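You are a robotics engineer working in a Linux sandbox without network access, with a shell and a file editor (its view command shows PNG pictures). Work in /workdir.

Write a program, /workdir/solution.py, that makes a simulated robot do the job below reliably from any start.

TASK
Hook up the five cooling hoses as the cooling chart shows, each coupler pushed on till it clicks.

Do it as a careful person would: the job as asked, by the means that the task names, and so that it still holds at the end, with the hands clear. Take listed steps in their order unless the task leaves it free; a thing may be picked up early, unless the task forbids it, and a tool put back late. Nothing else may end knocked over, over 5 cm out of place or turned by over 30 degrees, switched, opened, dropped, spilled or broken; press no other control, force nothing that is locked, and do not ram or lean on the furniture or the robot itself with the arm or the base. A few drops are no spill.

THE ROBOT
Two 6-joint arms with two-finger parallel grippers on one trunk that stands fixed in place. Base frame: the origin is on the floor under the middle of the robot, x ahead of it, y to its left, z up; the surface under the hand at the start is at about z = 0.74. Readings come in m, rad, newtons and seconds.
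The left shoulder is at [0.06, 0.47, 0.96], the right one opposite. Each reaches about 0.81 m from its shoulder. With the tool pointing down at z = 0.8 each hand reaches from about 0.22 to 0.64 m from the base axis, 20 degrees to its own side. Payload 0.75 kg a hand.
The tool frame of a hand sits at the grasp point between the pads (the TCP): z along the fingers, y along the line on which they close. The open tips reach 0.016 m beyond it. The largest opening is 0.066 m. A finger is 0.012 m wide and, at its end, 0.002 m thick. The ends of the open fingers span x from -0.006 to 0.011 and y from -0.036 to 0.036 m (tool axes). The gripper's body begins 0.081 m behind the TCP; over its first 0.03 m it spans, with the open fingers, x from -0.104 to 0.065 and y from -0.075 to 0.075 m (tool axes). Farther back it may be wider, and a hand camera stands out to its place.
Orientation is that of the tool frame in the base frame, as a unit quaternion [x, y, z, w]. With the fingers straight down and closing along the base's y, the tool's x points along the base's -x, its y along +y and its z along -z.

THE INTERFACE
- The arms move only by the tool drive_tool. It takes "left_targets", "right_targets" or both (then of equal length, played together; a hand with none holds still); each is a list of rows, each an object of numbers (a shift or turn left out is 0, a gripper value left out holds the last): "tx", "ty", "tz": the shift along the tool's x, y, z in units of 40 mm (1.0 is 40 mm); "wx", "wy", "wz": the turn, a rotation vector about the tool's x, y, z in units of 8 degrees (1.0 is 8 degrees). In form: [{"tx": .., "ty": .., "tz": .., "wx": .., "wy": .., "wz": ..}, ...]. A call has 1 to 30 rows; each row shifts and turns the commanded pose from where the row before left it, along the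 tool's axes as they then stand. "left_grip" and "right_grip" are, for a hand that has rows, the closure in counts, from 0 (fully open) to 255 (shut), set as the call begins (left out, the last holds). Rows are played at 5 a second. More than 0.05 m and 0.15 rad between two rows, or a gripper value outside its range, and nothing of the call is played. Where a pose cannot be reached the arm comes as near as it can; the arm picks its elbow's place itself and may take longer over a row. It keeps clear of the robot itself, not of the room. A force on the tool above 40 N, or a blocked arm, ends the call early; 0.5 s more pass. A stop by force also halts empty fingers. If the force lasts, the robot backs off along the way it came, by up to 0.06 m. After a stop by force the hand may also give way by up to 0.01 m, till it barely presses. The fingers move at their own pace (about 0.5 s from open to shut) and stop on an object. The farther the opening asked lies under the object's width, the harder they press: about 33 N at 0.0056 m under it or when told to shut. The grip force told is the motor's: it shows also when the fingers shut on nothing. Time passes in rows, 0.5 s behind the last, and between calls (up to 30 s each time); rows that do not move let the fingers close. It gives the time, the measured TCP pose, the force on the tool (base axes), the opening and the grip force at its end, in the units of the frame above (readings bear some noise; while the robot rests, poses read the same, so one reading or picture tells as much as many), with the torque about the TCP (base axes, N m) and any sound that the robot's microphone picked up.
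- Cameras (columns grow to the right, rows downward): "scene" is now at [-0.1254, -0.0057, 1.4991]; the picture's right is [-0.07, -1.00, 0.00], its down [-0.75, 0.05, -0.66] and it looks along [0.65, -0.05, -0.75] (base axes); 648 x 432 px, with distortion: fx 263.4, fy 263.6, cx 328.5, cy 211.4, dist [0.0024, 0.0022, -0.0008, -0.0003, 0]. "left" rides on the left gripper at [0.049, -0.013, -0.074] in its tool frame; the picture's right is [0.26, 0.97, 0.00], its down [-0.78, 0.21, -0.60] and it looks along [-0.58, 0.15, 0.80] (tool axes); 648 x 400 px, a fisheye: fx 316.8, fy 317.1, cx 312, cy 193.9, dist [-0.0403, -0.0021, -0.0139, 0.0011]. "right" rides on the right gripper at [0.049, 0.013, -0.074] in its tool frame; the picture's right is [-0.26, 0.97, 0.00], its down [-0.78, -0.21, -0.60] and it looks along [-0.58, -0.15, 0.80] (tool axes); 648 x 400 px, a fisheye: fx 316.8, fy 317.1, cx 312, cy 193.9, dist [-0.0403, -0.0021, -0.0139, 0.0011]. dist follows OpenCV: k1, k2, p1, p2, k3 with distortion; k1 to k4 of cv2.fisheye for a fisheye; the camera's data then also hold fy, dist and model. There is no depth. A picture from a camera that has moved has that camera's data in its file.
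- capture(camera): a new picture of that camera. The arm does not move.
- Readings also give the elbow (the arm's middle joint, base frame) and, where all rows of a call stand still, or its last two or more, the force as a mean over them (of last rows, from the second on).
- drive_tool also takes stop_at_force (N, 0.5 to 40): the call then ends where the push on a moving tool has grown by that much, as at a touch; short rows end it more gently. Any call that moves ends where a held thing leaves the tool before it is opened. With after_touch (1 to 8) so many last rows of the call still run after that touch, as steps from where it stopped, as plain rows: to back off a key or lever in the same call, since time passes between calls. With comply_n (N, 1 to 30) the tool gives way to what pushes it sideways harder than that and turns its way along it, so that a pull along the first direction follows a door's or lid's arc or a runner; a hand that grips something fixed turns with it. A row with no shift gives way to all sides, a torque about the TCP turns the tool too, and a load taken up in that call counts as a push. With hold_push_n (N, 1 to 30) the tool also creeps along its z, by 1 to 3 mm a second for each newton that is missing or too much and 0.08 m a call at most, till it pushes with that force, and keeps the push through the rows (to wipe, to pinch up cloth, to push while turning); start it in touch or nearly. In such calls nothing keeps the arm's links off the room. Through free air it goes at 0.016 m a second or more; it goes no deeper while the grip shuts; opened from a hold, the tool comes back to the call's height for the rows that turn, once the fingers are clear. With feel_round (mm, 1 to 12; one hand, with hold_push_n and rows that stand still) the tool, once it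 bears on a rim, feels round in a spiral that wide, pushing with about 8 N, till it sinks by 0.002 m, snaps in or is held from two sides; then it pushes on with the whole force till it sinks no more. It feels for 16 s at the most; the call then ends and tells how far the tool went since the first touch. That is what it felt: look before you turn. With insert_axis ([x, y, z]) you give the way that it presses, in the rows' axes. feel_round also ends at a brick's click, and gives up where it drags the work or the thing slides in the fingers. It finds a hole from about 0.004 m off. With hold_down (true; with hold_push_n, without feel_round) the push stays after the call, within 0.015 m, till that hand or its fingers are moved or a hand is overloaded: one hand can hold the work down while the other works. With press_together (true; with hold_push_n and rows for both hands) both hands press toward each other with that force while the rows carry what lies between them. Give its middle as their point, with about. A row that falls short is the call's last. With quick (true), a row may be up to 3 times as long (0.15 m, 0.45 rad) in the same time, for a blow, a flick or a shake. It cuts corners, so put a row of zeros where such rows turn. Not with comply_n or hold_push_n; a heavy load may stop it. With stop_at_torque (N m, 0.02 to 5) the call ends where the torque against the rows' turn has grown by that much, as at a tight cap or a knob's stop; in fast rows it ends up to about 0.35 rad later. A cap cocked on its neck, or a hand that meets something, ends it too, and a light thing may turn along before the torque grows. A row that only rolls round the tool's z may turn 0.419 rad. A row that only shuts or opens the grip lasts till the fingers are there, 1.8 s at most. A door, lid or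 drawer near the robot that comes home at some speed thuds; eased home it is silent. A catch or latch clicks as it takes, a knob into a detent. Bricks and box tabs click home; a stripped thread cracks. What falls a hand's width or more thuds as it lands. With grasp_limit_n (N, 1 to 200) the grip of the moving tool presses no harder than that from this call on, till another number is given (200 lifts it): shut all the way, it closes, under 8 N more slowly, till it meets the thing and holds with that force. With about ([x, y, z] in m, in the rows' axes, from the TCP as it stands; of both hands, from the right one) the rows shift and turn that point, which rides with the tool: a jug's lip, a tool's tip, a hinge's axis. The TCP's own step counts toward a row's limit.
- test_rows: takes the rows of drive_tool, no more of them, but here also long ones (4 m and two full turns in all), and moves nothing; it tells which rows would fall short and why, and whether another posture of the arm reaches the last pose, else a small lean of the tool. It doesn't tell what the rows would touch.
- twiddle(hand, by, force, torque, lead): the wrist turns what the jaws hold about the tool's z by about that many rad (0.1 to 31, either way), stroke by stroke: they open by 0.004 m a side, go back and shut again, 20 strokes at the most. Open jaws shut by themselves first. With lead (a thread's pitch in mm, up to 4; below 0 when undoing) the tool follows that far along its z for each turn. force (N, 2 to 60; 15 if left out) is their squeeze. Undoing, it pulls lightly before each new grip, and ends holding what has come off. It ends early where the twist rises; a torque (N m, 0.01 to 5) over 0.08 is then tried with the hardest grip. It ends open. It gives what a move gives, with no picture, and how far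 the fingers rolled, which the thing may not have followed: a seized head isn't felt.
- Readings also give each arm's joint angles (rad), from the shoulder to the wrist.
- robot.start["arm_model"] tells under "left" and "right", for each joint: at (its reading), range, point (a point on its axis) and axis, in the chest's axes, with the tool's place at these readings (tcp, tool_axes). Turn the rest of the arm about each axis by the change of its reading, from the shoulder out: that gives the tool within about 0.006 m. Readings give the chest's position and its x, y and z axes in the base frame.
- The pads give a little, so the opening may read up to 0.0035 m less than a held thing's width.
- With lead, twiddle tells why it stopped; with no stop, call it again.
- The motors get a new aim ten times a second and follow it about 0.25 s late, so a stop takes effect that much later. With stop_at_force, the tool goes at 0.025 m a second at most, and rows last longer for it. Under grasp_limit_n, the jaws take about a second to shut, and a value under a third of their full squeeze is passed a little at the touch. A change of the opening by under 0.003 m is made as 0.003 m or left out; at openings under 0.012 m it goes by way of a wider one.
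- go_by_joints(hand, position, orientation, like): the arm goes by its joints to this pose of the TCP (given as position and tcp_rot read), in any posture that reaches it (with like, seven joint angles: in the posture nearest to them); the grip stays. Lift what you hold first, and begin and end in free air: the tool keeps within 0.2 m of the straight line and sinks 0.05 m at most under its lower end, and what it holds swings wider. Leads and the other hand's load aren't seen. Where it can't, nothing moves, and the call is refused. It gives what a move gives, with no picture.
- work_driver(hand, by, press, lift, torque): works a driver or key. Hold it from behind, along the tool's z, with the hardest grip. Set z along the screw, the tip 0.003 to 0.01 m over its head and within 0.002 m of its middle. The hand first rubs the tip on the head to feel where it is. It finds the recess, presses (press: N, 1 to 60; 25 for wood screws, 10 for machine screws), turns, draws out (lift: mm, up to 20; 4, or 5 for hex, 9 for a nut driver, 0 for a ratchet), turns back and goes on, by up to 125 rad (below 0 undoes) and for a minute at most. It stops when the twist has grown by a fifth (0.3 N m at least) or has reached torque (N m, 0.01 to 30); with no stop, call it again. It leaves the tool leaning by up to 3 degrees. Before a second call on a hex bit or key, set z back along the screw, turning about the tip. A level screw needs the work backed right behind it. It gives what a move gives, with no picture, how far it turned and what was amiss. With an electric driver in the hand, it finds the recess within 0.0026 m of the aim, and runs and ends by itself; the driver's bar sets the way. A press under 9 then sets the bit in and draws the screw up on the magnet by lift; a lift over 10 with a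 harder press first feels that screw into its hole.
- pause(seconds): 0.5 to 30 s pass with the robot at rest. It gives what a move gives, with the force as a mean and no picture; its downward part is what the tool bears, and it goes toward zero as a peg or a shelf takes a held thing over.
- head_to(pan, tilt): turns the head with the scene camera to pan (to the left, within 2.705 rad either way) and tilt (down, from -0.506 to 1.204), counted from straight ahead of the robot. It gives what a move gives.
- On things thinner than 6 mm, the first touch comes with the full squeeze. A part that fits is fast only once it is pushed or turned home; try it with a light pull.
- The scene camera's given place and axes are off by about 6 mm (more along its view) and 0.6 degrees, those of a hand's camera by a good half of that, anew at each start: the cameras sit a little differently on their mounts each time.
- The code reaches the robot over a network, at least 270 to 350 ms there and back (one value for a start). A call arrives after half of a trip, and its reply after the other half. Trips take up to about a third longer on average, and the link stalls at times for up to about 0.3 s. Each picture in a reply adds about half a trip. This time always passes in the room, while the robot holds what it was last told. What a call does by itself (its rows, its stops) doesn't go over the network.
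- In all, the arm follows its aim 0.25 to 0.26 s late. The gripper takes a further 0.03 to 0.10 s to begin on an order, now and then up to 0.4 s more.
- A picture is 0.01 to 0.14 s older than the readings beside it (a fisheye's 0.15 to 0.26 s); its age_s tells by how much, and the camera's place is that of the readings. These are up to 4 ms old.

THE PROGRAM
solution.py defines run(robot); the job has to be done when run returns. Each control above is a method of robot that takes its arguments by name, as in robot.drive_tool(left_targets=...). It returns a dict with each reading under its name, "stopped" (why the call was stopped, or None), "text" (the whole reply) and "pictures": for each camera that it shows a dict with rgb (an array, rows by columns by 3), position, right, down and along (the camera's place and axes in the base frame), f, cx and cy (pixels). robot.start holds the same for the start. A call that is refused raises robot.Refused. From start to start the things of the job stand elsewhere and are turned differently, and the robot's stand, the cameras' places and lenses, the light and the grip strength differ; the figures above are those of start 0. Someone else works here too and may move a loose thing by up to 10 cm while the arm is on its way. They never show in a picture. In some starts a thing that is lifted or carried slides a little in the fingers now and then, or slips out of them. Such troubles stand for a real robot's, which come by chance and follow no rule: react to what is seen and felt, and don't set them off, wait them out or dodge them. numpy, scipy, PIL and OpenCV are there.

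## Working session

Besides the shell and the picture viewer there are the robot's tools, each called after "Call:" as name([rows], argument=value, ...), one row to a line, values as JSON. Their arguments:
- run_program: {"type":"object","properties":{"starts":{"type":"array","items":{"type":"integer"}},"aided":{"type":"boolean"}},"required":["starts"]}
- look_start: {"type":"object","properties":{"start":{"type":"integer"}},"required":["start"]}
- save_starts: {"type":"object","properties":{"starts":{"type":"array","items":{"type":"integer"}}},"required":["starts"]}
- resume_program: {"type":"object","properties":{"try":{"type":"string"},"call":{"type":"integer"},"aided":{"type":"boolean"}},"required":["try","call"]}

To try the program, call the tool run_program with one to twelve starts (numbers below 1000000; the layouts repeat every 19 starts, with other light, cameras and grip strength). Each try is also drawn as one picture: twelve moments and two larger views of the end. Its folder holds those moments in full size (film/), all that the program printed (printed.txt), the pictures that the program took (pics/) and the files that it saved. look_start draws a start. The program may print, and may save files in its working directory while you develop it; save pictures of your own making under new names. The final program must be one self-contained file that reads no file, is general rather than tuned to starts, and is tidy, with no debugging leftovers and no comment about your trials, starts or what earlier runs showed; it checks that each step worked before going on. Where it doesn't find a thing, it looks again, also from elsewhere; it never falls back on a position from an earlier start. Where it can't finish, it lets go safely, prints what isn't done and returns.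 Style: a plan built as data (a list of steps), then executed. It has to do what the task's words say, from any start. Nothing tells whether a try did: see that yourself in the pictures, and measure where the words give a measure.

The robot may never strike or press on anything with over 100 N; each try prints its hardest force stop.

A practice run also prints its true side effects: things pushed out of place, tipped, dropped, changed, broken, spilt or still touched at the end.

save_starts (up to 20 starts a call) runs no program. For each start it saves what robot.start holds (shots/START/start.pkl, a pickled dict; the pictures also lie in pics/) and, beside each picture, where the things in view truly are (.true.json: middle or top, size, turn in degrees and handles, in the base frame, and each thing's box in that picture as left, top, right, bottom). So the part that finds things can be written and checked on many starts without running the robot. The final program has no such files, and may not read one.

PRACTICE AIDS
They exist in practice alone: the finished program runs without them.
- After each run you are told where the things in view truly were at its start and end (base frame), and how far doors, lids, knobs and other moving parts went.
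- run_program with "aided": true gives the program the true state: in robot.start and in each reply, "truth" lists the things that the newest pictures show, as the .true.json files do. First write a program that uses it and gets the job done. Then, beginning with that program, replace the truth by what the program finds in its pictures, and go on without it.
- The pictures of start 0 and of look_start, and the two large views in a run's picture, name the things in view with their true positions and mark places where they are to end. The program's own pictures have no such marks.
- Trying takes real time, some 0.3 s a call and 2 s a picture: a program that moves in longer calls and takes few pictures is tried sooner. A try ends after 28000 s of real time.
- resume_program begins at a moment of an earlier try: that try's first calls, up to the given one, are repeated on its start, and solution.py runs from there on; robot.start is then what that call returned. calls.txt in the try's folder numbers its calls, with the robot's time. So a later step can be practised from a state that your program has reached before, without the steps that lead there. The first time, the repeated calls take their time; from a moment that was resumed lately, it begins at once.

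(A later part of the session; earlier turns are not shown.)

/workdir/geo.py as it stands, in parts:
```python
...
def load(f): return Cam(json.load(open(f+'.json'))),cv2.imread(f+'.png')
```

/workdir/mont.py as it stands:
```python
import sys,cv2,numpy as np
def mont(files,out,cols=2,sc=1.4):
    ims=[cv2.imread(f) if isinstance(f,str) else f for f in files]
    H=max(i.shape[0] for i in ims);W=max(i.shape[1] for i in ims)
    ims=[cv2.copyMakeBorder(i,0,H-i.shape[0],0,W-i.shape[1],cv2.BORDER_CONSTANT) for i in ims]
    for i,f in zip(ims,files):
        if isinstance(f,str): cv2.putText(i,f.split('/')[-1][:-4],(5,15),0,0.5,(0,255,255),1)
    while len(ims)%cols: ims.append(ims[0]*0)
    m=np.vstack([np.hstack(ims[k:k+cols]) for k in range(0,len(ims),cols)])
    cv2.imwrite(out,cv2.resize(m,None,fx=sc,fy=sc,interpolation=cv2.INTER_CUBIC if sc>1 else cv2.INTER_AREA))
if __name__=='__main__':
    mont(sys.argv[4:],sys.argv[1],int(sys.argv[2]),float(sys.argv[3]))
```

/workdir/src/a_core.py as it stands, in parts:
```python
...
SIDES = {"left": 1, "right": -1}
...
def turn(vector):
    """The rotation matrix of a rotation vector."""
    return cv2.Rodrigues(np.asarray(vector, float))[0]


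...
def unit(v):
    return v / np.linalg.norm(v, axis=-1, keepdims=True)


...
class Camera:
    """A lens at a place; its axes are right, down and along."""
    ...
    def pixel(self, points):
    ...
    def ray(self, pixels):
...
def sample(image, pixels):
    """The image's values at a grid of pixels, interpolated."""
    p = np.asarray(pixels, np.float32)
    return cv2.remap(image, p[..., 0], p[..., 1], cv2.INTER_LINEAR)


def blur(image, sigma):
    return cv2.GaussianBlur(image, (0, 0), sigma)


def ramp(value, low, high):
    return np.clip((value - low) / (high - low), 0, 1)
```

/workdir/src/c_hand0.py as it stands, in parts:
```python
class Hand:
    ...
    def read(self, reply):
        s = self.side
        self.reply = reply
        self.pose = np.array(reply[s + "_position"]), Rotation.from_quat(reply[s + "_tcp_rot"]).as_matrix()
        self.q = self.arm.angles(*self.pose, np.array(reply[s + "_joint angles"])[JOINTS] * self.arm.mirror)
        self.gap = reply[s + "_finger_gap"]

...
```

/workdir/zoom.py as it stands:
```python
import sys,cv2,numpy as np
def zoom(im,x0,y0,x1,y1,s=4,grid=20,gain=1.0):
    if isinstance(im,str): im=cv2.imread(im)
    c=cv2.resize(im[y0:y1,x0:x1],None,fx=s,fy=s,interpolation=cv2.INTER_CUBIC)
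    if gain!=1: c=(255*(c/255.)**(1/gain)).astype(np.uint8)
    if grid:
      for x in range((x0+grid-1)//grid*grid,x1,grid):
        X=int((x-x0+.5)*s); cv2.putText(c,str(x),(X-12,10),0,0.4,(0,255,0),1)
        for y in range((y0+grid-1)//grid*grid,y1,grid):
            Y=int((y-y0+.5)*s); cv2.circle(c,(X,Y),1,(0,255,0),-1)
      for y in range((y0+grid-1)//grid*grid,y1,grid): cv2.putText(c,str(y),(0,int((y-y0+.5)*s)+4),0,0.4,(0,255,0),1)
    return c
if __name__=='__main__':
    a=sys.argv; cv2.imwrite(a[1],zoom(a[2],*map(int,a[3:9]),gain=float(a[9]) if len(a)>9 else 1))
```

View /workdir/v/a.png

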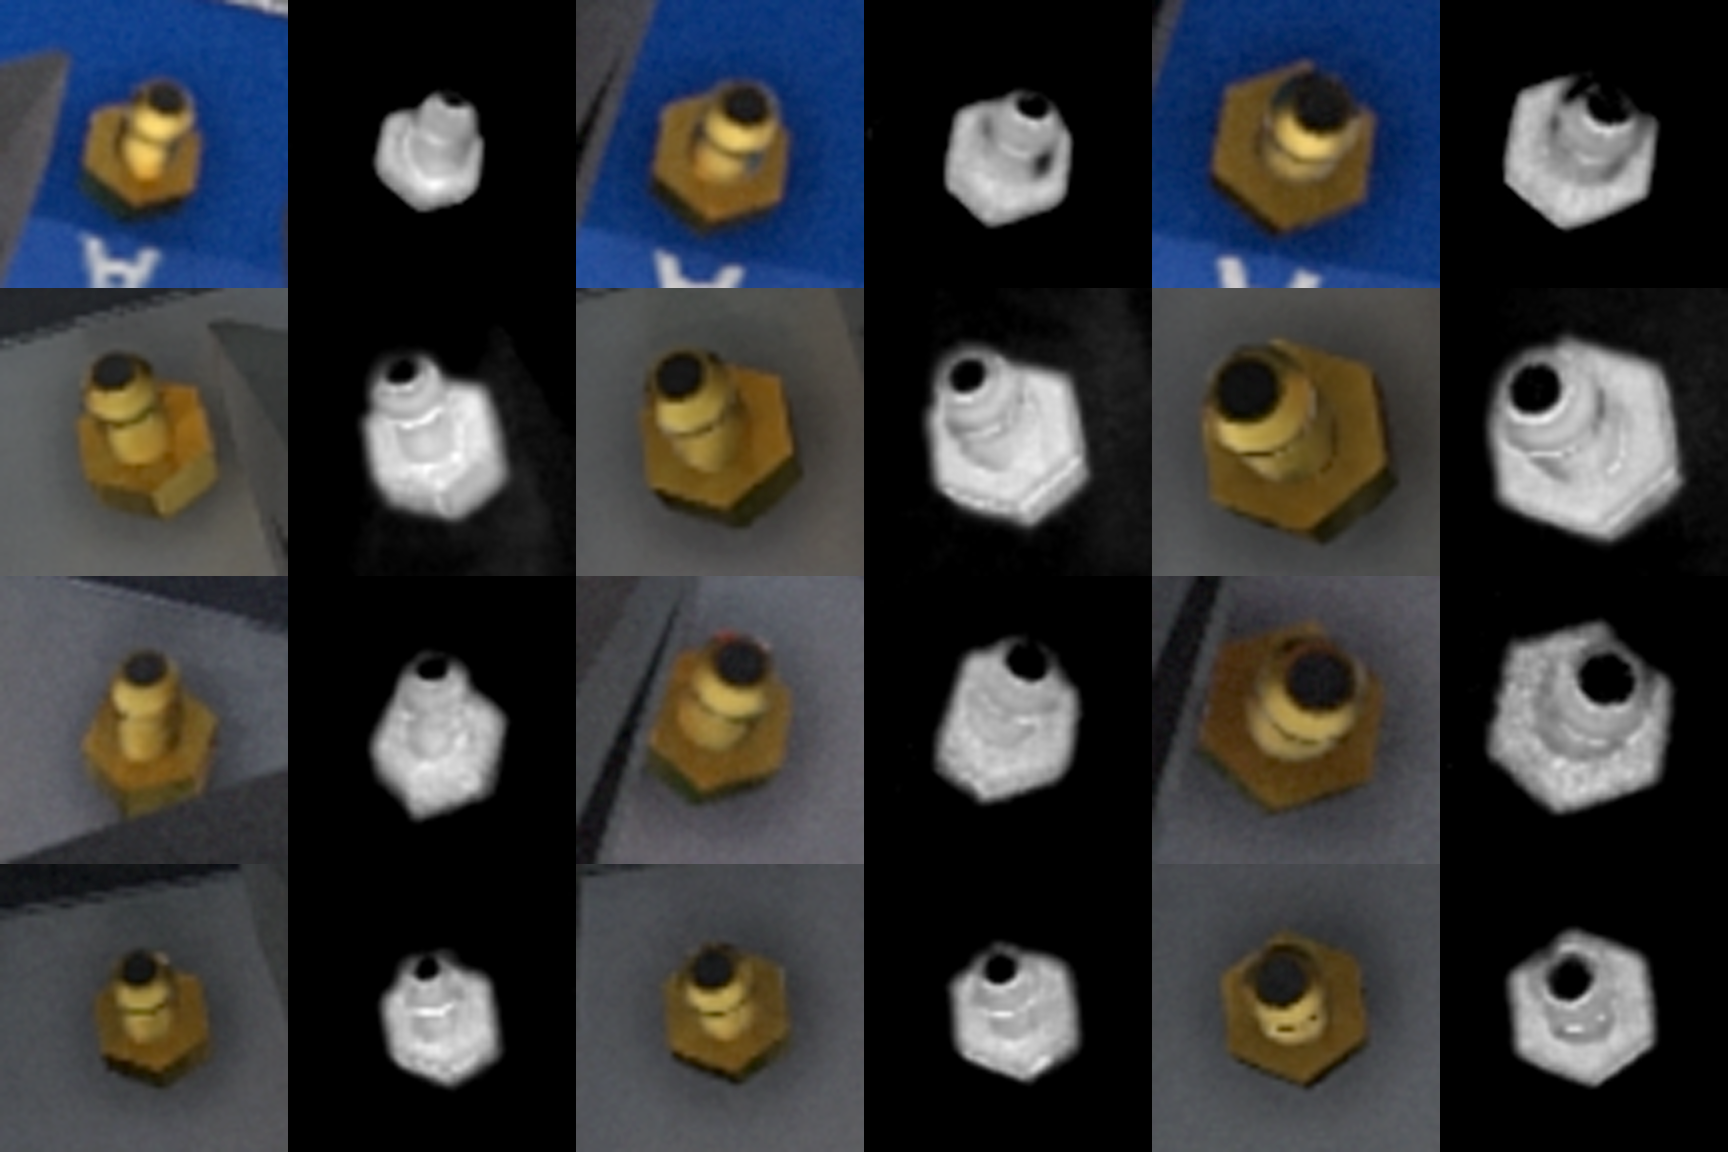

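View /workdir/v/b.png

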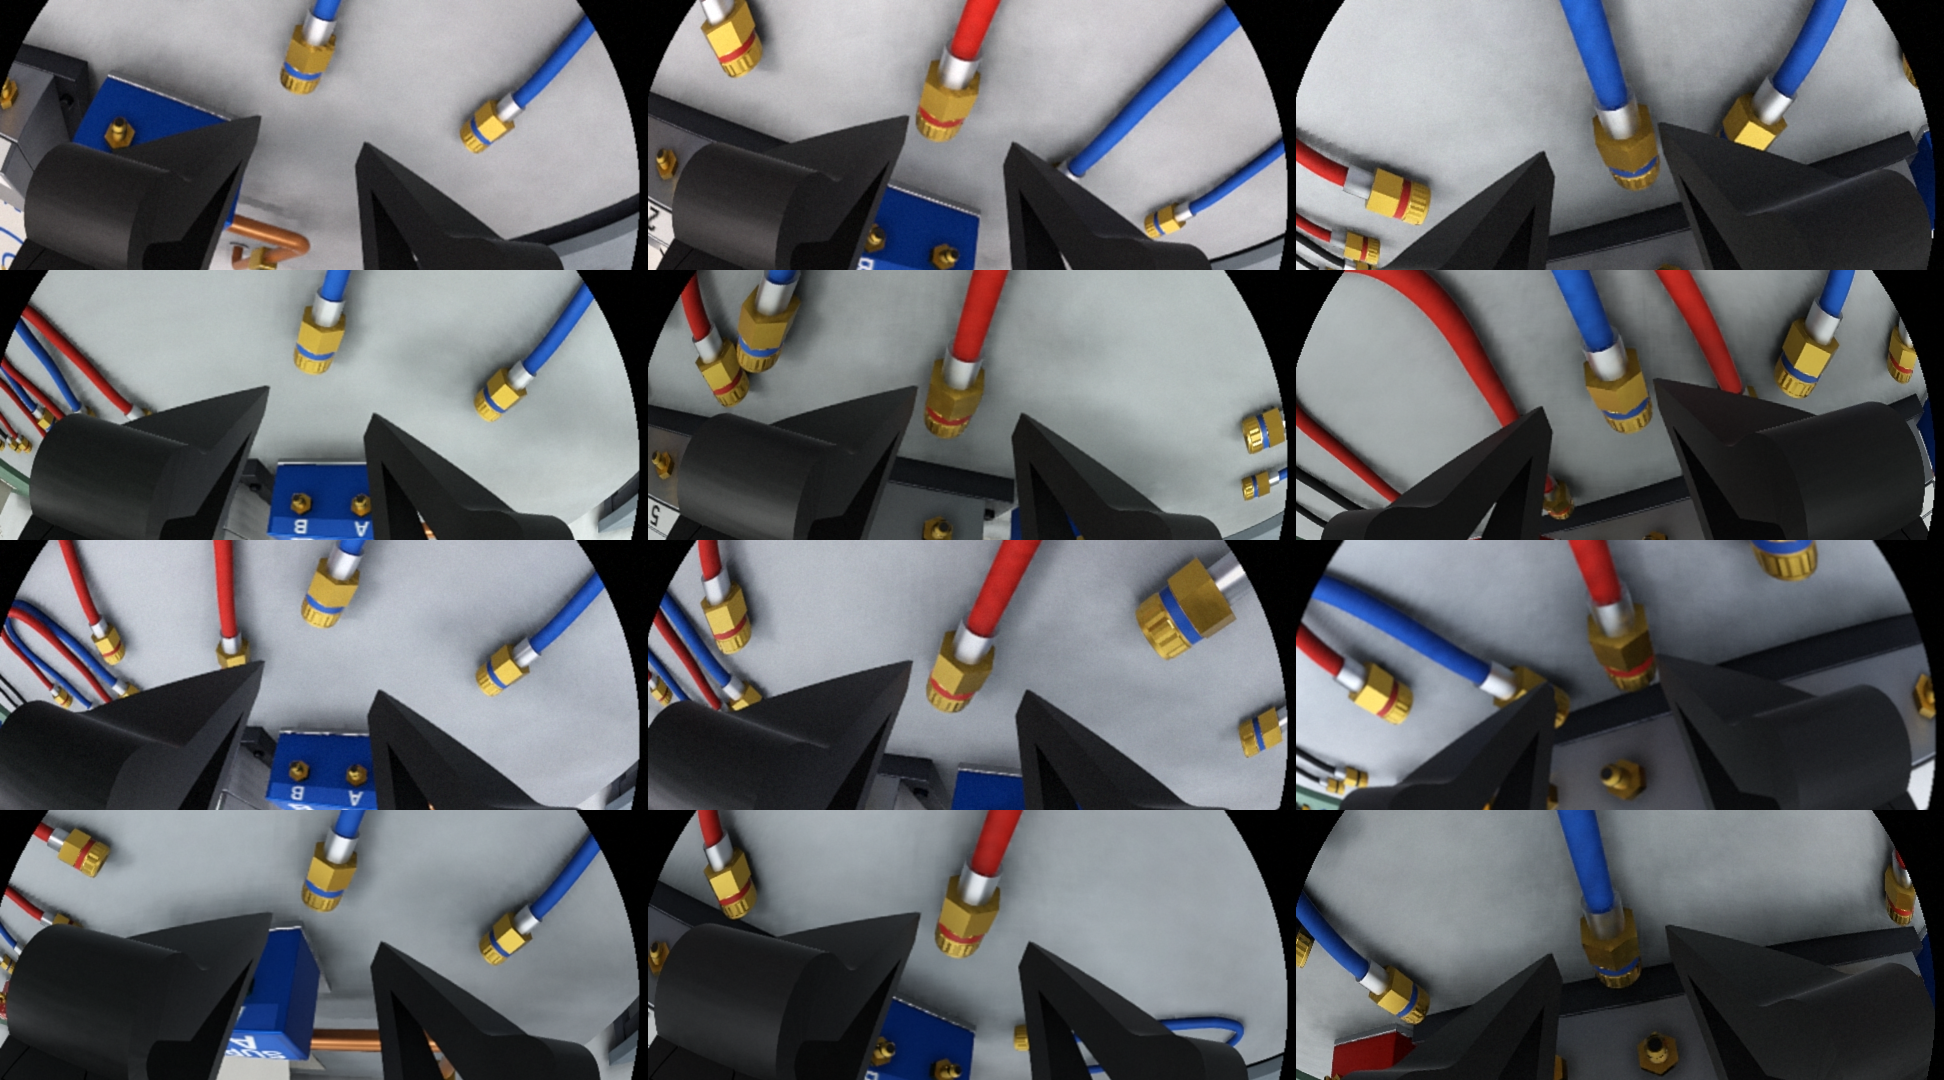

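```bash
cd /workdir && cat > src/c_fit.py <<'EOF'


# ------------------------------------------------- fitting solids to pictures

BRASS, BLUE, RED, BLACK, WHITE = range(5)
COLOURS = {"blue": BLUE, "red": RED, "black": BLACK}


class View:
    """A picture, split into one channel for each colour that matters."""

    def __init__(self, picture):
        self.camera = Camera(picture)
        rgb = blur(np.asarray(picture["rgb"], np.float32), 0.6)
        top, low = rgb.max(2), rgb.min(2)
        grey = (top - low < 0.2 * top) & (top > 0.55 * np.percentile(top, 97))
        white = np.median(rgb[grey], axis=0) if grey.sum() > 100 else np.full(3, 180.0)
        self.rgb = rgb = (rgb / white).astype(np.float32)
        r, g, b = np.moveaxis(rgb, 2, 0)
        total = r + g + b + 0.15
        light = np.log(rgb.max(2) + 0.12) / 1.3
        self.channels = np.stack([np.clip((np.minimum(r, g) - b) / total / 0.27, 0, 1),
                                  np.clip((b - r) / total / 0.45, 0, 1),
                                  np.clip(((r - g) / total - 0.15) / 0.4, 0, 1),
                                  -light, light], -1).astype(np.float32)
        self.clear = np.ones(top.shape, np.float32)

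    def hide(self, camera, parts, margin=3):
        """Marks the pixels that these solids cover as telling nothing."""
        for corners, _ in parts:
            rim = corners[hull(corners, camera.place, corners.mean(0) - camera.place)[0]]
            rim = np.linspace(rim, np.roll(rim, -1, 0), 8, endpoint=False, axis=1).reshape(-1, 3)
            rim = np.round(camera.pixel(rim)).astype(np.int32)
            cv2.fillPoly(self.clear, [rim], 0)
            cv2.polylines(self.clear, [rim], True, 0, 2 * margin + 1)

    def at(self, pixels, kinds):
        """Each pixel's value in its own channel, and whether it can be seen."""
        u, v = pixels[..., 0], pixels[..., 1]
        kinds = np.broadcast_to(kinds, u.shape)
        return (map_coordinates(self.channels, [v, u, kinds], order=1, mode="nearest"),
                map_coordinates(self.clear, [v, u], order=0))

    def edges(self, pixels, outward, kinds, reach):
        """Looks along the normals for the place where each colour ends."""
        s = np.arange(-reach - 1.5, reach + 1.6, 0.5)
        grid = pixels[:, None] + outward[:, None] * s[:, None]
        value, clear = self.at(grid, kinds[:, None])
        colour = sample(self.rgb, grid)
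        drop = (value[:, :-6] - value[:, 6:]) * clear[:, :-6] * clear[:, 6:]
        steep = np.linalg.norm(colour[:, 2:-4] - colour[:, 4:-2], axis=-1)
        score = np.maximum(drop, 0) ** 2 * steep ** 0.7
        s = s[3:-3]
        row = np.arange(len(pixels))
        best = np.clip(np.argmax(score * np.exp(-(s / reach) ** 2), 1), 1, len(s) - 2)
        a, b, c = (score[row, best + i] for i in (-1, 0, 1))
        peak = (b >= a) & (b >= c)
        offset = s[best] + 0.25 * (a - c) / np.minimum(a - 2 * b + c, -1e-9) * peak
        return offset, ramp(drop[row, best], 0.06, 0.25) * peak, clear[:, len(s) // 2 + 3]


def prism(x0, x1, r0, r1=None, sides=20, phase=0.0, at=(0, 0, 0)):
    a = phase + np.arange(sides) * 2 * np.pi / sides
    return np.vstack([np.c_[np.full(sides, x), r * np.cos(a), r * np.sin(a)]
                      for x, r in ((x0, r0), (x1, r1 or r0))]) + at


def box(xs, ys, zs):
    return np.array(list(itertools.product(xs, ys, zs)))


def flatten(points, eye, toward):
    """Where points appear from eye on a plane across toward."""
    w = unit(np.asarray(toward, float))
    u = unit(np.cross(w, np.eye(3)[np.argmin(np.abs(w))]))
    d = points - eye
    return np.stack([d @ u, d @ np.cross(w, u)], -1) / np.maximum(d @ w, 1e-4)[..., None]


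def hull(corners, eye, toward):
    flat = flatten(corners, eye, toward)
    order = cv2.convexHull((flat * 1000).astype(np.float32), returnPoints=False).ravel()
    return order, flat[order]


def outline(parts, eye, toward, spacing):
    """Points on the visible outlines of convex solids that are listed from near to far.

    Gives for each point its place, a second one along the outline, its colour and its solid.
    """
    rims = [hull(corners, eye, toward) for corners, _ in parts]
    found = []
    for i, ((corners, kind), (order, _)) in enumerate(zip(parts, rims)):
        if kind is None:
            continue
        rim = corners[np.r_[order, order[0]]]
        run = np.r_[0, np.cumsum(np.linalg.norm(np.diff(unit(rim - eye), axis=0), axis=1) + 1e-9)]
        marks = np.linspace(0, run[-1], 2 * max(8, int(run[-1] / spacing)) + 1)[1::2]
        k = np.searchsorted(run, marks) - 1
        along = rim[k + 1] - rim[k]
        points = rim[k] + along * ((marks - run[k]) / np.diff(run)[k])[:, None]
        found.append((points, points + 1e-4 * unit(along), np.full(len(k), kind), np.full(len(k), i)))
    points, ahead, kinds, owner = map(np.concatenate, zip(*found))
    flat, shown = flatten(points, eye, toward), np.ones(len(points), bool)
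    for i, ((_, kind), (_, rim)) in enumerate(zip(parts, rims)):
        side = unit(np.roll(rim, -1, 0) - rim)
        d = flat[:, None] - rim
        inside = (side[:, 0] * d[..., 1] - side[:, 1] * d[..., 0]).min(1) > -0.003
        shown &= ~(inside & ((owner > i) | ((owner < i) & (kinds == kind))))
    return points[shown], ahead[shown], kinds[shown], owner[shown]


def normals(camera, points, ahead):
    pixels = camera.pixel(points)
    t = unit(camera.pixel(ahead) - pixels)
    return pixels, np.stack([t[:, 1], -t[:, 0]], -1)


@dataclass
class Fit:
    x: np.ndarray            # the parameters
    information: np.ndarray  # their inverse covariance
    support: np.ndarray      # for each outline point in view, how well the picture bears it out
    owner: np.ndarray        # and the solid that it belongs to

    def share(self, solids=None):
        s = self.support if solids is None else self.support[np.isin(self.owner, solids)]
        return s.sum() / max(len(s), 8)


def fit(view, camera_of, outline_of, x, mean, information, reaches, noise=1.5):
    """Moves a model till its outline lies on the picture's edges.

    camera_of(x) is the camera in the model's frame; mean and information are what is known of x.
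    """
    x = np.array(x, float)
    for reach in reaches:
        camera = camera_of(x)
        points, ahead, kinds, owner = outline_of(camera.place)
        pixels, outward = normals(camera, points, ahead)
        offset, strength, clear = view.edges(pixels, outward, kinds, reach)
        slope = np.stack([((camera_of(x + 1e-5 * e).pixel(points) - pixels) * outward).sum(1) / 1e-5
                          for e in np.eye(len(x))], 1)
        step, width = np.zeros(len(x)), 0.3 + 0.25 * reach
        for _ in range(6):
            agree = strength / (1 + ((offset - slope @ step) / width) ** 2) ** 2
            weighted = slope.T * agree / max(noise, width) ** 2
            total = weighted @ slope + information
            step = np.linalg.solve(total, weighted @ offset + information @ (mean - x))
        x = x + step
    support = strength / (1 + ((offset - slope @ step) / 1.5) ** 4)
    return Fit(x, total, support[clear > 0], owner[clear > 0])


def known(*spreads):
    return np.diag(1 / np.square(spreads))


def contrast(view, cameras, points, ahead, kinds, gap):
    """For each camera, how much more of its colour an outline has inside than outside."""
    pixels, outward = map(np.array, zip(*(normals(c, points, ahead) for c in cameras)))
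    (inner, a), (outer, b) = (view.at(pixels + outward * gap * s, kinds) for s in (-1, 1))
    return (np.clip(inner - outer, -0.6, 0.6) * a * b).mean(1)
EOF
cat > dev.py <<'EOF'
import glob,pickle
src=''.join(open(f).read() for f in sorted(glob.glob('/workdir/src/[a-y]_*.py')) if 'hand0' not in f)
open('/tmp/lib.py','w').write(src)
exec(compile(src,'/tmp/lib.py','exec'))
from mont import mont
from zoom import zoom
np.set_printoptions(suppress=True,linewidth=170,precision=4)
def rpose(r,s): return np.array(r[s+'_position']),Rotation.from_quat(r[s+'_tcp_rot']).as_matrix()
def draw(view,camera,ol,sc=3,roi=None,im=None):
    im=np.asarray(view.camera.picture['rgb'])[...,::-1].copy()
    px,n=normals(camera,ol[0],ol[1])
    off,st,cl=view.edges(px,n,ol[2],2.5)
    if roi is None: roi=(0,0,im.shape[1],im.shape[0])
    if np.isscalar(roi):
        c=np.median(px,0).astype(int);x0=int(np.clip(c[0]-roi,0,im.shape[1]-2*roi));y0=int(np.clip(c[1]-roi,0,im.shape[0]-2*roi));roi=(x0,y0,x0+2*roi,y0+2*roi)
    im=zoom(im,*roi,sc,0,1.3)
    for p,o,s,c in zip(px,off,st,cl):
        q=((p-roi[:2]+.5)*sc-.5)
        cv2.circle(im,tuple(np.round(q*8).astype(int).tolist()),10,(255,255,0) if not c else (0,255,0) if s>.5 and abs(o)<1.2 else (255,0,255),-1,cv2.LINE_AA,3)
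    return im
EOF
cat > t.py <<'EOF'
exec(open('dev.py').read())
D=pickle.load(open(f'runs/013_start1/log.pkl','rb'))
L=[l for l in D['log'] if l['tag']=='fingers' and l['side']=='right']
c=Camera(L[0]['reply']['pictures']['right']);p,R=L[0]['pose']
c=c.at(R.T@(c.place-p),R.T@c.axes);print(c.place,c.axes.T)
G=[.066,.035,.021]
# (pixel, gap index, finger sign)
pts={'apex':[((204,163),0,-1),((414,112),0,1),((248,151),1,-1),((362,122),1,1),((269,146),2,-1),((338,128),2,1)],
'second':[((216,187),0,-1),((415,141),0,1),((258,176),1,-1),((367,153),1,1),((279,171),2,-1)],
'knee_in':[((540,189),0,1),((143,269),1,-1),((447,214),1,1),((175,266),2,-1),((393,225),2,1)],
'knee_out':[((62,272),0,-1),((606,162),0,1),((100,268),1,-1),((550,179),1,1),((115,266),2,-1),((520,188),2,1)],
'win':[((190,216),0,-1),((440,160),0,1),((238,204),1,-1),((383,173),1,1),((262,200),2,-1)],
'winb':[((523,378),0,1)],
}
for k,o in pts.items():
    if len(o)<2: continue
    r=least_squares(lambda x:np.concatenate([c.pixel([x[0],s*(G[g]/2+x[1]),x[2]])-uv for uv,g,s in o]),[0,0,0.])
    print(k,r.x,np.round(r.fun,1))
def onpad(uv,g,s,t=0):
    v=c.ray(uv);return c.place+v*(s*(G[g]/2+t)-c.place[1])/v[1]
for uv in ((192,398),(200,290),(216,187),(204,163),(90,272),(50,280),(33,310),(50,355)): print(uv,onpad(uv,0,-1))
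for uv in ((143,269),(100,277),(80,292),(74,320),(80,350),(96,373)): print(uv,onpad(uv,1,-1))
EOF
python t.py
```

```text
[ 0.0486  0.0138 -0.0742] [[-0.257   0.9664 -0.0003]
 [-0.7759 -0.2066 -0.5961]
 [-0.5761 -0.153   0.8029]]
apex [0.0081 0.0009 0.0124] [ 0.4 -0.4 -3.2  1.1 -1.6 -0.1 -0.3  1.1 -2.  -0.5  1.   0. ]
second [-0.0017  0.0006  0.012 ] [ 0.6 -0.4 -1.3  0.9 -0.4  0.6 -0.3 -1.3 -1.4  0.8]
knee_in [ 0.0191  0.0069 -0.044 ] [-4.4  1.8 -1.6 -0.4 -2.2  0.4 -3.5 -1.1  2.5  0.7]
knee_out [ 0.0141  0.0316 -0.0371] [ 2.2 -0.6 -9.4  3.4 -6.1  0.3 -0.6  0.5 -4.1  0.3  1.4 -0.8]
win [ 0.0019  0.0027 -0.0067] [ 1.1 -1.1 -1.4  1.3 -1.1  0.7 -0.3  0.1 -2.  -0.3]
(192, 398) [-0.0156 -0.033  -0.0561]
(200, 290) [-0.0092 -0.033  -0.0264]
(216, 187) [-0.0009 -0.033   0.0104]
(204, 163) [ 0.009  -0.033   0.0104]
(90, 272) [ 0.0233 -0.033  -0.0478]
(50, 280) [ 0.0296 -0.033  -0.0555]
(33, 310) [ 0.0301 -0.033  -0.0621]
(50, 355) [ 0.0243 -0.033  -0.0665]
(143, 269) [ 0.0241 -0.0175 -0.0493]
(100, 277) [ 0.03   -0.0175 -0.0559]
(80, 292) [ 0.0317 -0.0175 -0.0597]
(74, 320) [ 0.0309 -0.0175 -0.0631]
(80, 350) [ 0.0288 -0.0175 -0.0658]
(96, 373) [ 0.0256 -0.0175 -0.0671]
```

```bash
cd /workdir && cat > shapefit.py <<'EOF'
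exec(open('dev.py').read())
from scipy.spatial import cKDTree
def joint(items,shape0,sspread,groups,gspread,reaches,verbose=True):
    """items: (view, group, fn(shape,x)->(camera,outline_fn)); groups: list of x0 (also prior mean). linearised joint GN"""
    shape=np.array(shape0,float);xs=[np.array(g[0],float) for g in groups];means=[np.array(g[1],float) for g in groups]
    ns=len(shape);offs=np.r_[ns,ns+np.cumsum([len(x) for x in xs])];N=offs[-1]
    for reach in reaches:
        Js=[];O=[];S=[];G=[]
        for view,g,fn in items:
            cam,ol=fn(shape,xs[g]);o=ol(cam.place);px,n=normals(cam,o[0],o[1]);off,st,cl=view.edges(px,n,o[2],reach)
            J=np.zeros((len(px),ns+len(xs[g])))
            for i in range(len(xs[g])):
                x=xs[g].copy();x[i]+=1e-5;J[:,ns+i]=((fn(shape,x)[0].pixel(o[0])-px)*n).sum(1)/1e-5
            for i in range(ns):
                s=shape.copy();s[i]+=2e-5;c2,ol2=fn(s,xs[g]);o2=ol2(c2.place);p2,n2=normals(c2,o2[0],o2[1])
                d,k=cKDTree(np.c_[p2,o2[3]*99]).query(np.c_[px,o[3]*99]);J[:,i]=np.where((d<1)&((n2[k]*n).sum(1)>.999),((p2[k]-px)*n).sum(1)/2e-5,0)
            Js.append(J);O.append(off);S.append(st);G.append(g)
        step=np.zeros(N);width=.3+.25*reach
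        for _ in range(6):
            H=np.zeros((N,N));b=np.zeros(N);E=[]
            H[:ns,:ns]+=np.diag(1/np.square(sspread));b[:ns]+=(shape0-shape)/np.square(sspread)
            for g in range(len(xs)):
                sl=slice(offs[g],offs[g+1]);H[sl,sl]+=np.diag(1/np.square(gspread));b[sl]+=(means[g]-xs[g])/np.square(gspread)
            for J,off,st,g in zip(Js,O,S,G):
                ix=np.r_[:ns,offs[g]:offs[g+1]];e=off-J@step[ix];w=st/(1+(e/width)**2)**2/max(1.5,width)**2
                H[np.ix_(ix,ix)]+=(J.T*w)@J;b[ix]+=(J.T*w)@off;E.append(np.abs(e[st>.5]))
            step=np.linalg.solve(H,b)
        shape+=step[:ns]
        for g in range(len(xs)): xs[g]+=step[offs[g]:offs[g+1]]
        if verbose: print(reach,np.round(np.median(np.concatenate(E)),3),np.round(shape*1000,2))
    print('sd',np.round(np.sqrt(np.diag(np.linalg.inv(H))[:ns])*1000,2))
    return shape,xs
EOF
cat > t.py <<'EOF'
exec(open('shapefit.py').read())
def fparts(s,gap):
    xa,xb,y0,t0,xk,zk,tk,xr,xc,zc,rb,tb=s
    P=[]
    for k in (1,-1):
        y=gap/2+y0
        blade=np.array([[xa,y,.016],[xb,y,.016],[xa,y+t0,.016],[xb,y+t0,.016],[xk,y,zk],[xk,y+tk,zk],[xr,y,-.065],[xr,y+tk,-.065],[xk,y,-.065],[xk,y+tk,-.065]])
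        a=np.arange(20)*np.pi/10
        bulge=np.vstack([np.c_[xc+rb*np.cos(a),a*0+yy,zc+rb*np.sin(a)] for yy in (y+.004,y+tb)])
        P+=[(bulge*[1,k,1],BLACK),(blade*[1,k,1],BLACK)]
    return P
items=[];groups=[]
for s in (1,2,3,7):
    D=pickle.load(open(f'runs/013_start{s}/log.pkl','rb'))
    for side in SIDES:
        L=[l for l in D['log'] if l['tag']=='fingers' and l['side']==side][:3]
        c=Camera(L[0]['reply']['pictures'][side]);p,R=L[0]['pose'];c=c.at(np.array([.0486,-.0133*SIDES[side],-.0739]),R.T@c.axes)
        for l in L:
            v=View(l['reply']['pictures'][side]);v.clear[blur(v.rgb.max(2),1)<-1]=0
            yy,xx=np.mgrid[:400,:648];v.clear[np.hypot(xx-312,yy-194)>305]=0
            def fn(sh,x,c=c,gap=l['gap']): return c.at(c.place+x[:3],c.axes@turn(x[3:])),lambda eye:outline(fparts(sh,gap),eye,[-.6,0,.8],.02)
            items.append((v,len(groups),fn))
        groups.append((np.zeros(6),np.zeros(6)))
s0=np.array([.008,-.002,.0005,.001,.016,-.036,.031,-.018,.010,-.055,.012,.033])
sh,xs=joint(items,s0,np.full(12,.004),groups,[.003]*3+[.005]*3,[30,25,20,15,10,8,6,4,3,3])
print(np.array(xs)*1000)
ims=[]
for v,g,fn in items[::4]:
    cam,ol=fn(sh,xs[g]);ims.append(draw(v,cam,ol(cam.place),1))
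mont(ims,'v/a.png',2,1.3)
EOF
python t.py
```

```text
30 2.0 [  8.04  -5.77   2.44  -2.69  18.16 -38.89  24.28 -17.01   7.2  -52.61  15.61  27.92]
25 1.239 [  5.51  -2.95   6.26  -5.6   19.03 -39.78  18.21 -26.03  11.12 -51.51  14.28  22.38]
20 0.732 [  5.67  -2.33   7.69  -7.25  19.94 -40.01  15.59 -29.04  13.3  -51.51  13.09  19.75]
15 0.585 [  6.45  -1.55   7.8   -7.42  19.96 -37.15  14.72 -28.74  14.82 -51.66  12.72  18.99]
10 0.459 [  6.45  -1.45   7.65  -7.37  19.93 -37.35  15.14 -28.63  15.15 -51.66  12.55  18.78]
8 0.405 [  6.76  -1.14   7.72  -7.5   20.08 -36.98  15.01 -28.72  15.36 -51.24  12.44  18.79]
6 0.341 [  6.76  -1.11   7.79  -7.65  20.06 -37.06  15.26 -29.    15.58 -50.98  12.29  18.56]
4 0.294 [  6.99  -0.87   7.91  -7.8   20.24 -36.59  14.85 -29.19  15.74 -50.6   12.23  18.54]
3 0.244 [  7.16  -0.66   8.    -7.92  20.41 -36.64  14.77 -29.34  15.96 -50.28  12.08  18.59]
3 0.239 [  7.12  -0.66   8.04  -7.99  20.46 -36.7   14.67 -29.48  16.21 -50.26  11.93  18.35]
sd [0.18 0.21 0.07 0.1  0.22 0.52 0.27 0.23 0.16 0.17 0.08 0.12]
[[ 2.6042  1.9586 -4.3283  0.3339 -2.7857 -3.4091]
 [-0.0721 -0.3452  6.1079  0.682   2.9806 -1.8618]
 [ 1.7536 -0.909  -3.4048 -1.292  -0.4164 -1.1488]
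 [-3.1144  0.4268  2.0528 -4.0242  0.6267 -5.5263]
 [-1.0872  0.0368  5.6317  6.5664  0.0496 -1.0415]
 [-0.0852 -0.5614  0.5103 -0.2368  5.4407 -4.7372]
 [-4.2301 -1.1365 -0.8622 -1.1622  1.0319 -0.5152]
 [-0.8068 -3.2462  4.3193 -0.0966  4.8051  2.0319]]
```

View /workdir/v/a.png

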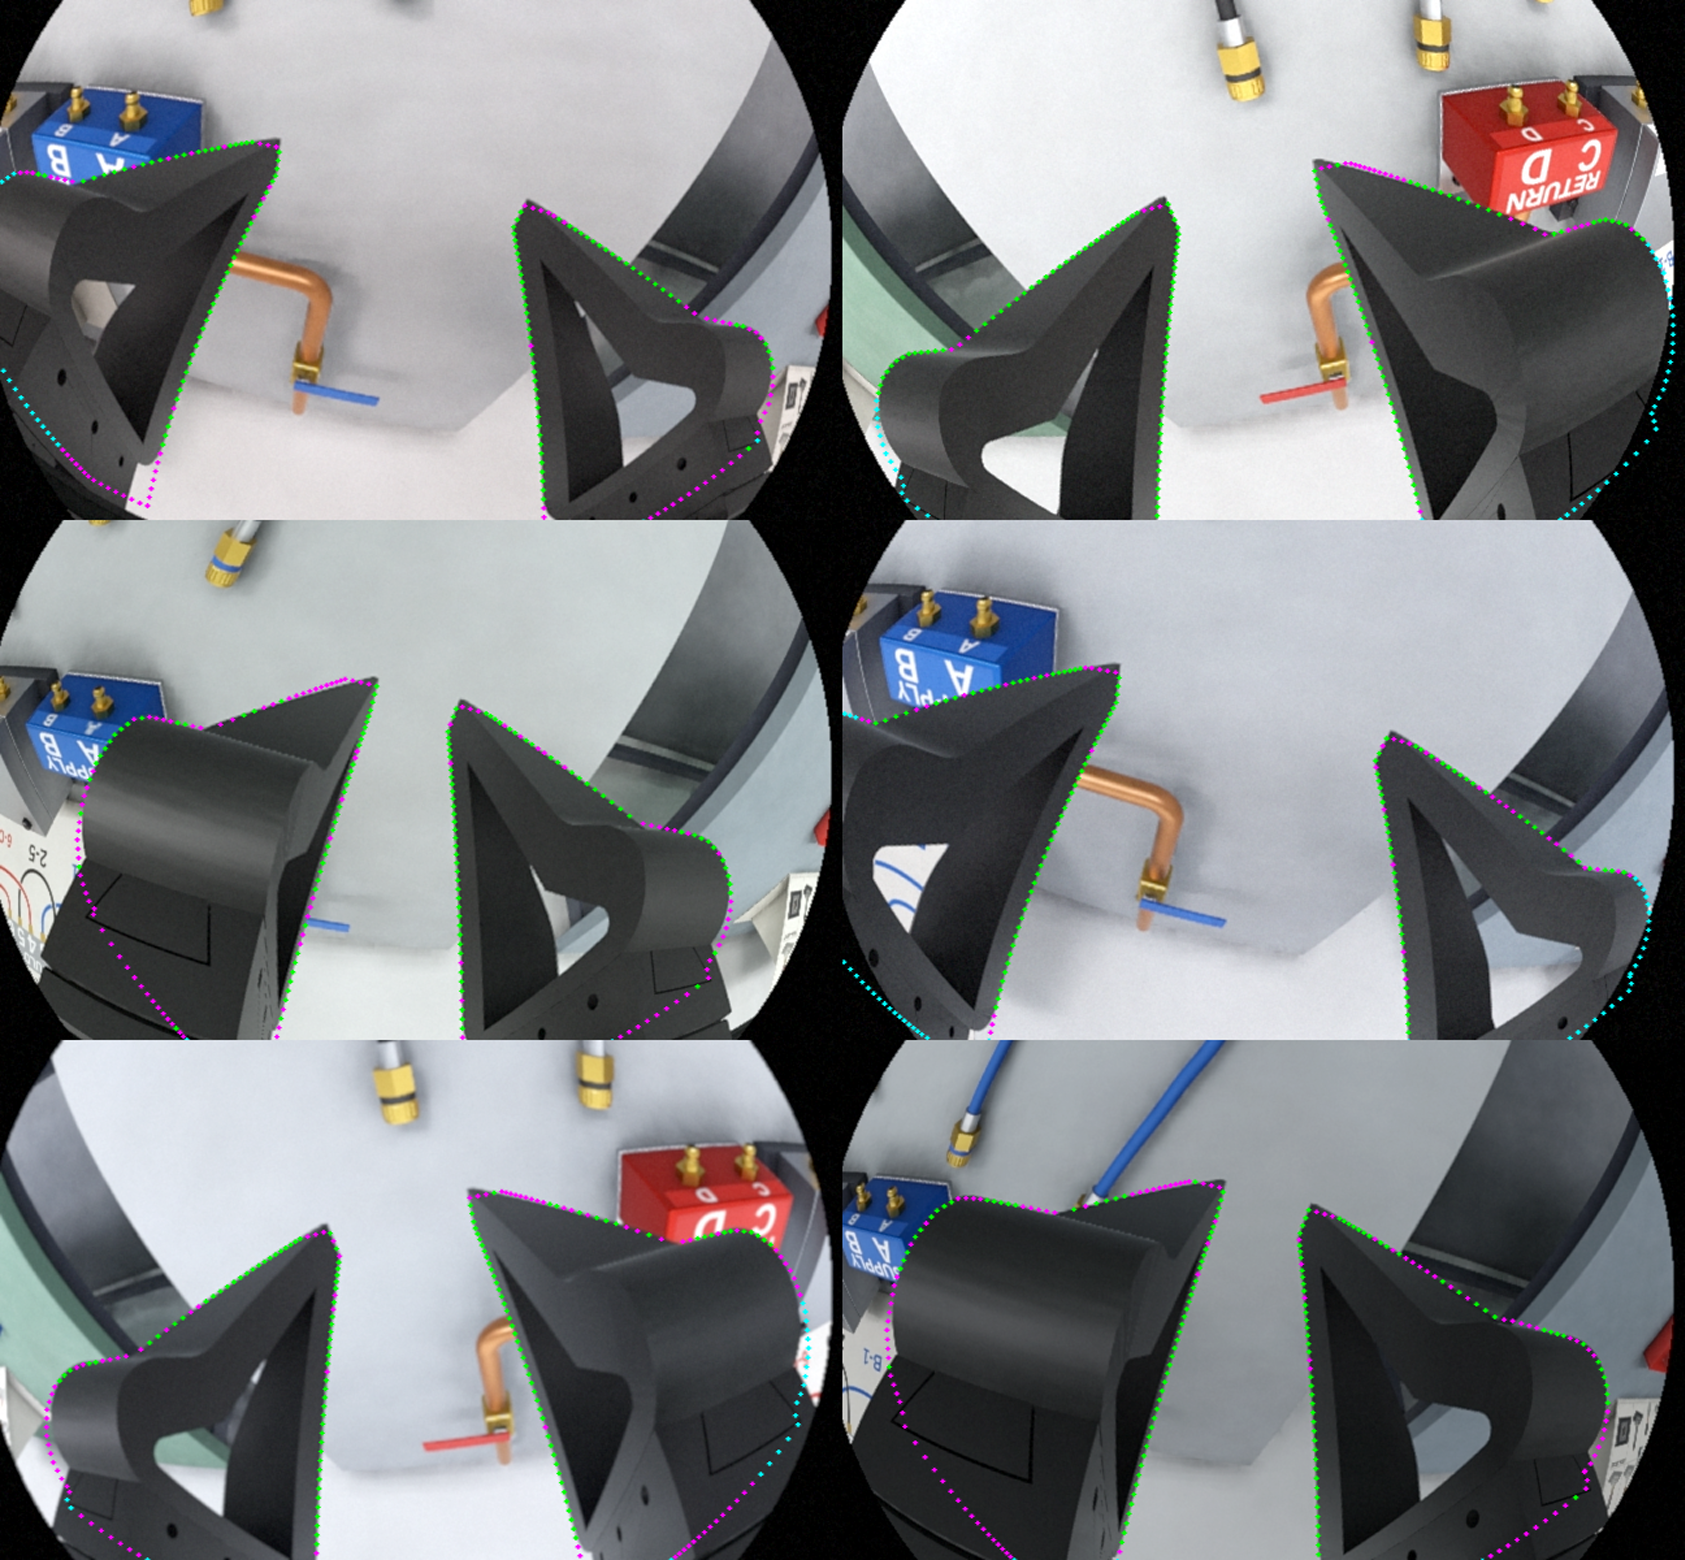

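```bash
cd /workdir && python - <<'EOF'
s=open('t.py').read()
a=s.index('def fparts');b=s.index('items=[]')
s=s[:a]+'''def fparts(s,gap):
    xa,xb,y0,t0,xk,yr,tk,xr,xc,zc,rb,tb=s
    P=[]
    for k in (1,-1):
        blade=np.array([[xa,y0,.016],[xb,y0,.016],[xa,y0+t0,.016],[xb,y0+t0,.016],[xk,.007,-.045],[xk,tk,-.045],[xr,yr,-.06],[xr,tk,-.06]])
        a=np.arange(20)*np.pi/10
        bulge=np.vstack([np.c_[xc+rb*np.cos(a),a*0+yy,zc+rb*np.sin(a)] for yy in (.01,tb)])
        P+=[((v+[0,gap/2,0])*[1,k,1],BLACK) for v in (bulge,blade)]
    return P
'''+s[b:]
s=s.replace('s0=np.array([.008,-.002,.0005,.001,.016,-.036,.031,-.018,.010,-.055,.012,.033])','s0=np.array([.008,-.002,.0005,.001,.021,.008,.026,-.028,.016,-.05,.012,.0265])').replace('[30,25,20,15,10,8,6,4,3,3]','[30,25,20,15,10,8,6,4,4,3,3,3]')
open('t.py','w').write(s)
EOF
python t.py
```

```text
30 1.165 [  8.37  -0.94   0.49   1.96  22.27   8.39  25.14 -28.28  14.81 -51.77  13.03  27.24]
25 0.811 [  8.4   -0.86   0.4    2.04  22.3    8.3   25.26 -28.35  14.99 -52.21  12.93  27.15]
20 0.668 [  8.37  -0.98   0.41   1.93  22.02   8.11  25.59 -28.04  15.18 -52.51  12.84  26.97]
15 0.501 [  8.74  -0.81   0.28   1.83  21.82   8.05  26.85 -28.11  15.44 -51.86  12.72  26.69]
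10 0.31 [  9.36  -0.4    0.08   1.91  21.81   7.81  28.25 -27.83  15.9  -50.7   12.53  26.41]
8 0.275 [  9.46  -0.32   0.05   1.92  21.94   7.66  28.08 -27.55  16.02 -50.6   12.5   26.35]
6 0.25 [  9.57  -0.22   0.03   1.89  21.87   7.65  28.55 -27.52  16.1  -50.43  12.49  26.35]
4 0.228 [  9.45  -0.29   0.01   1.96  21.72   7.64  28.62 -27.71  16.08 -50.44  12.44  26.25]
4 0.216 [  9.39  -0.34   0.01   2.    21.71   7.64  28.55 -27.74  16.22 -50.54  12.36  26.1 ]
3 0.182 [  9.47  -0.28   0.01   1.98  21.75   7.64  28.62 -27.69  16.32 -50.55  12.35  26.09]
3 0.188 [  9.43  -0.34   0.03   2.    21.73   7.64  28.56 -27.7   16.28 -50.58  12.37  26.11]
3 0.189 [  9.45  -0.25   0.01   2.05  21.8    7.64  28.54 -27.66  16.44 -50.63  12.32  26.01]
sd [0.09 0.14 0.04 0.18 0.14 0.07 0.26 0.22 0.14 0.16 0.05 0.12]
[[ 2.9057  1.8978 -4.3893  1.115  -2.207  -4.0814]
 [ 0.2452 -0.2283  6.2918 -0.6806  1.791  -1.3151]
 [ 1.9776 -1.0369 -3.213  -0.4912  0.9855 -2.2183]
 [-3.0647  0.7067  2.8242 -2.9173 -3.5828 -4.8072]
 [-0.7968 -0.1225  5.8799  5.9094  1.8694 -1.5965]
 [ 0.1486 -0.441   0.7409  0.203   3.9948 -3.9095]
 [-4.001  -1.3106 -0.6053  0.417   3.3562 -1.0889]
 [-0.4326 -3.0708  4.5062 -2.1467  3.3124  2.8632]]
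```

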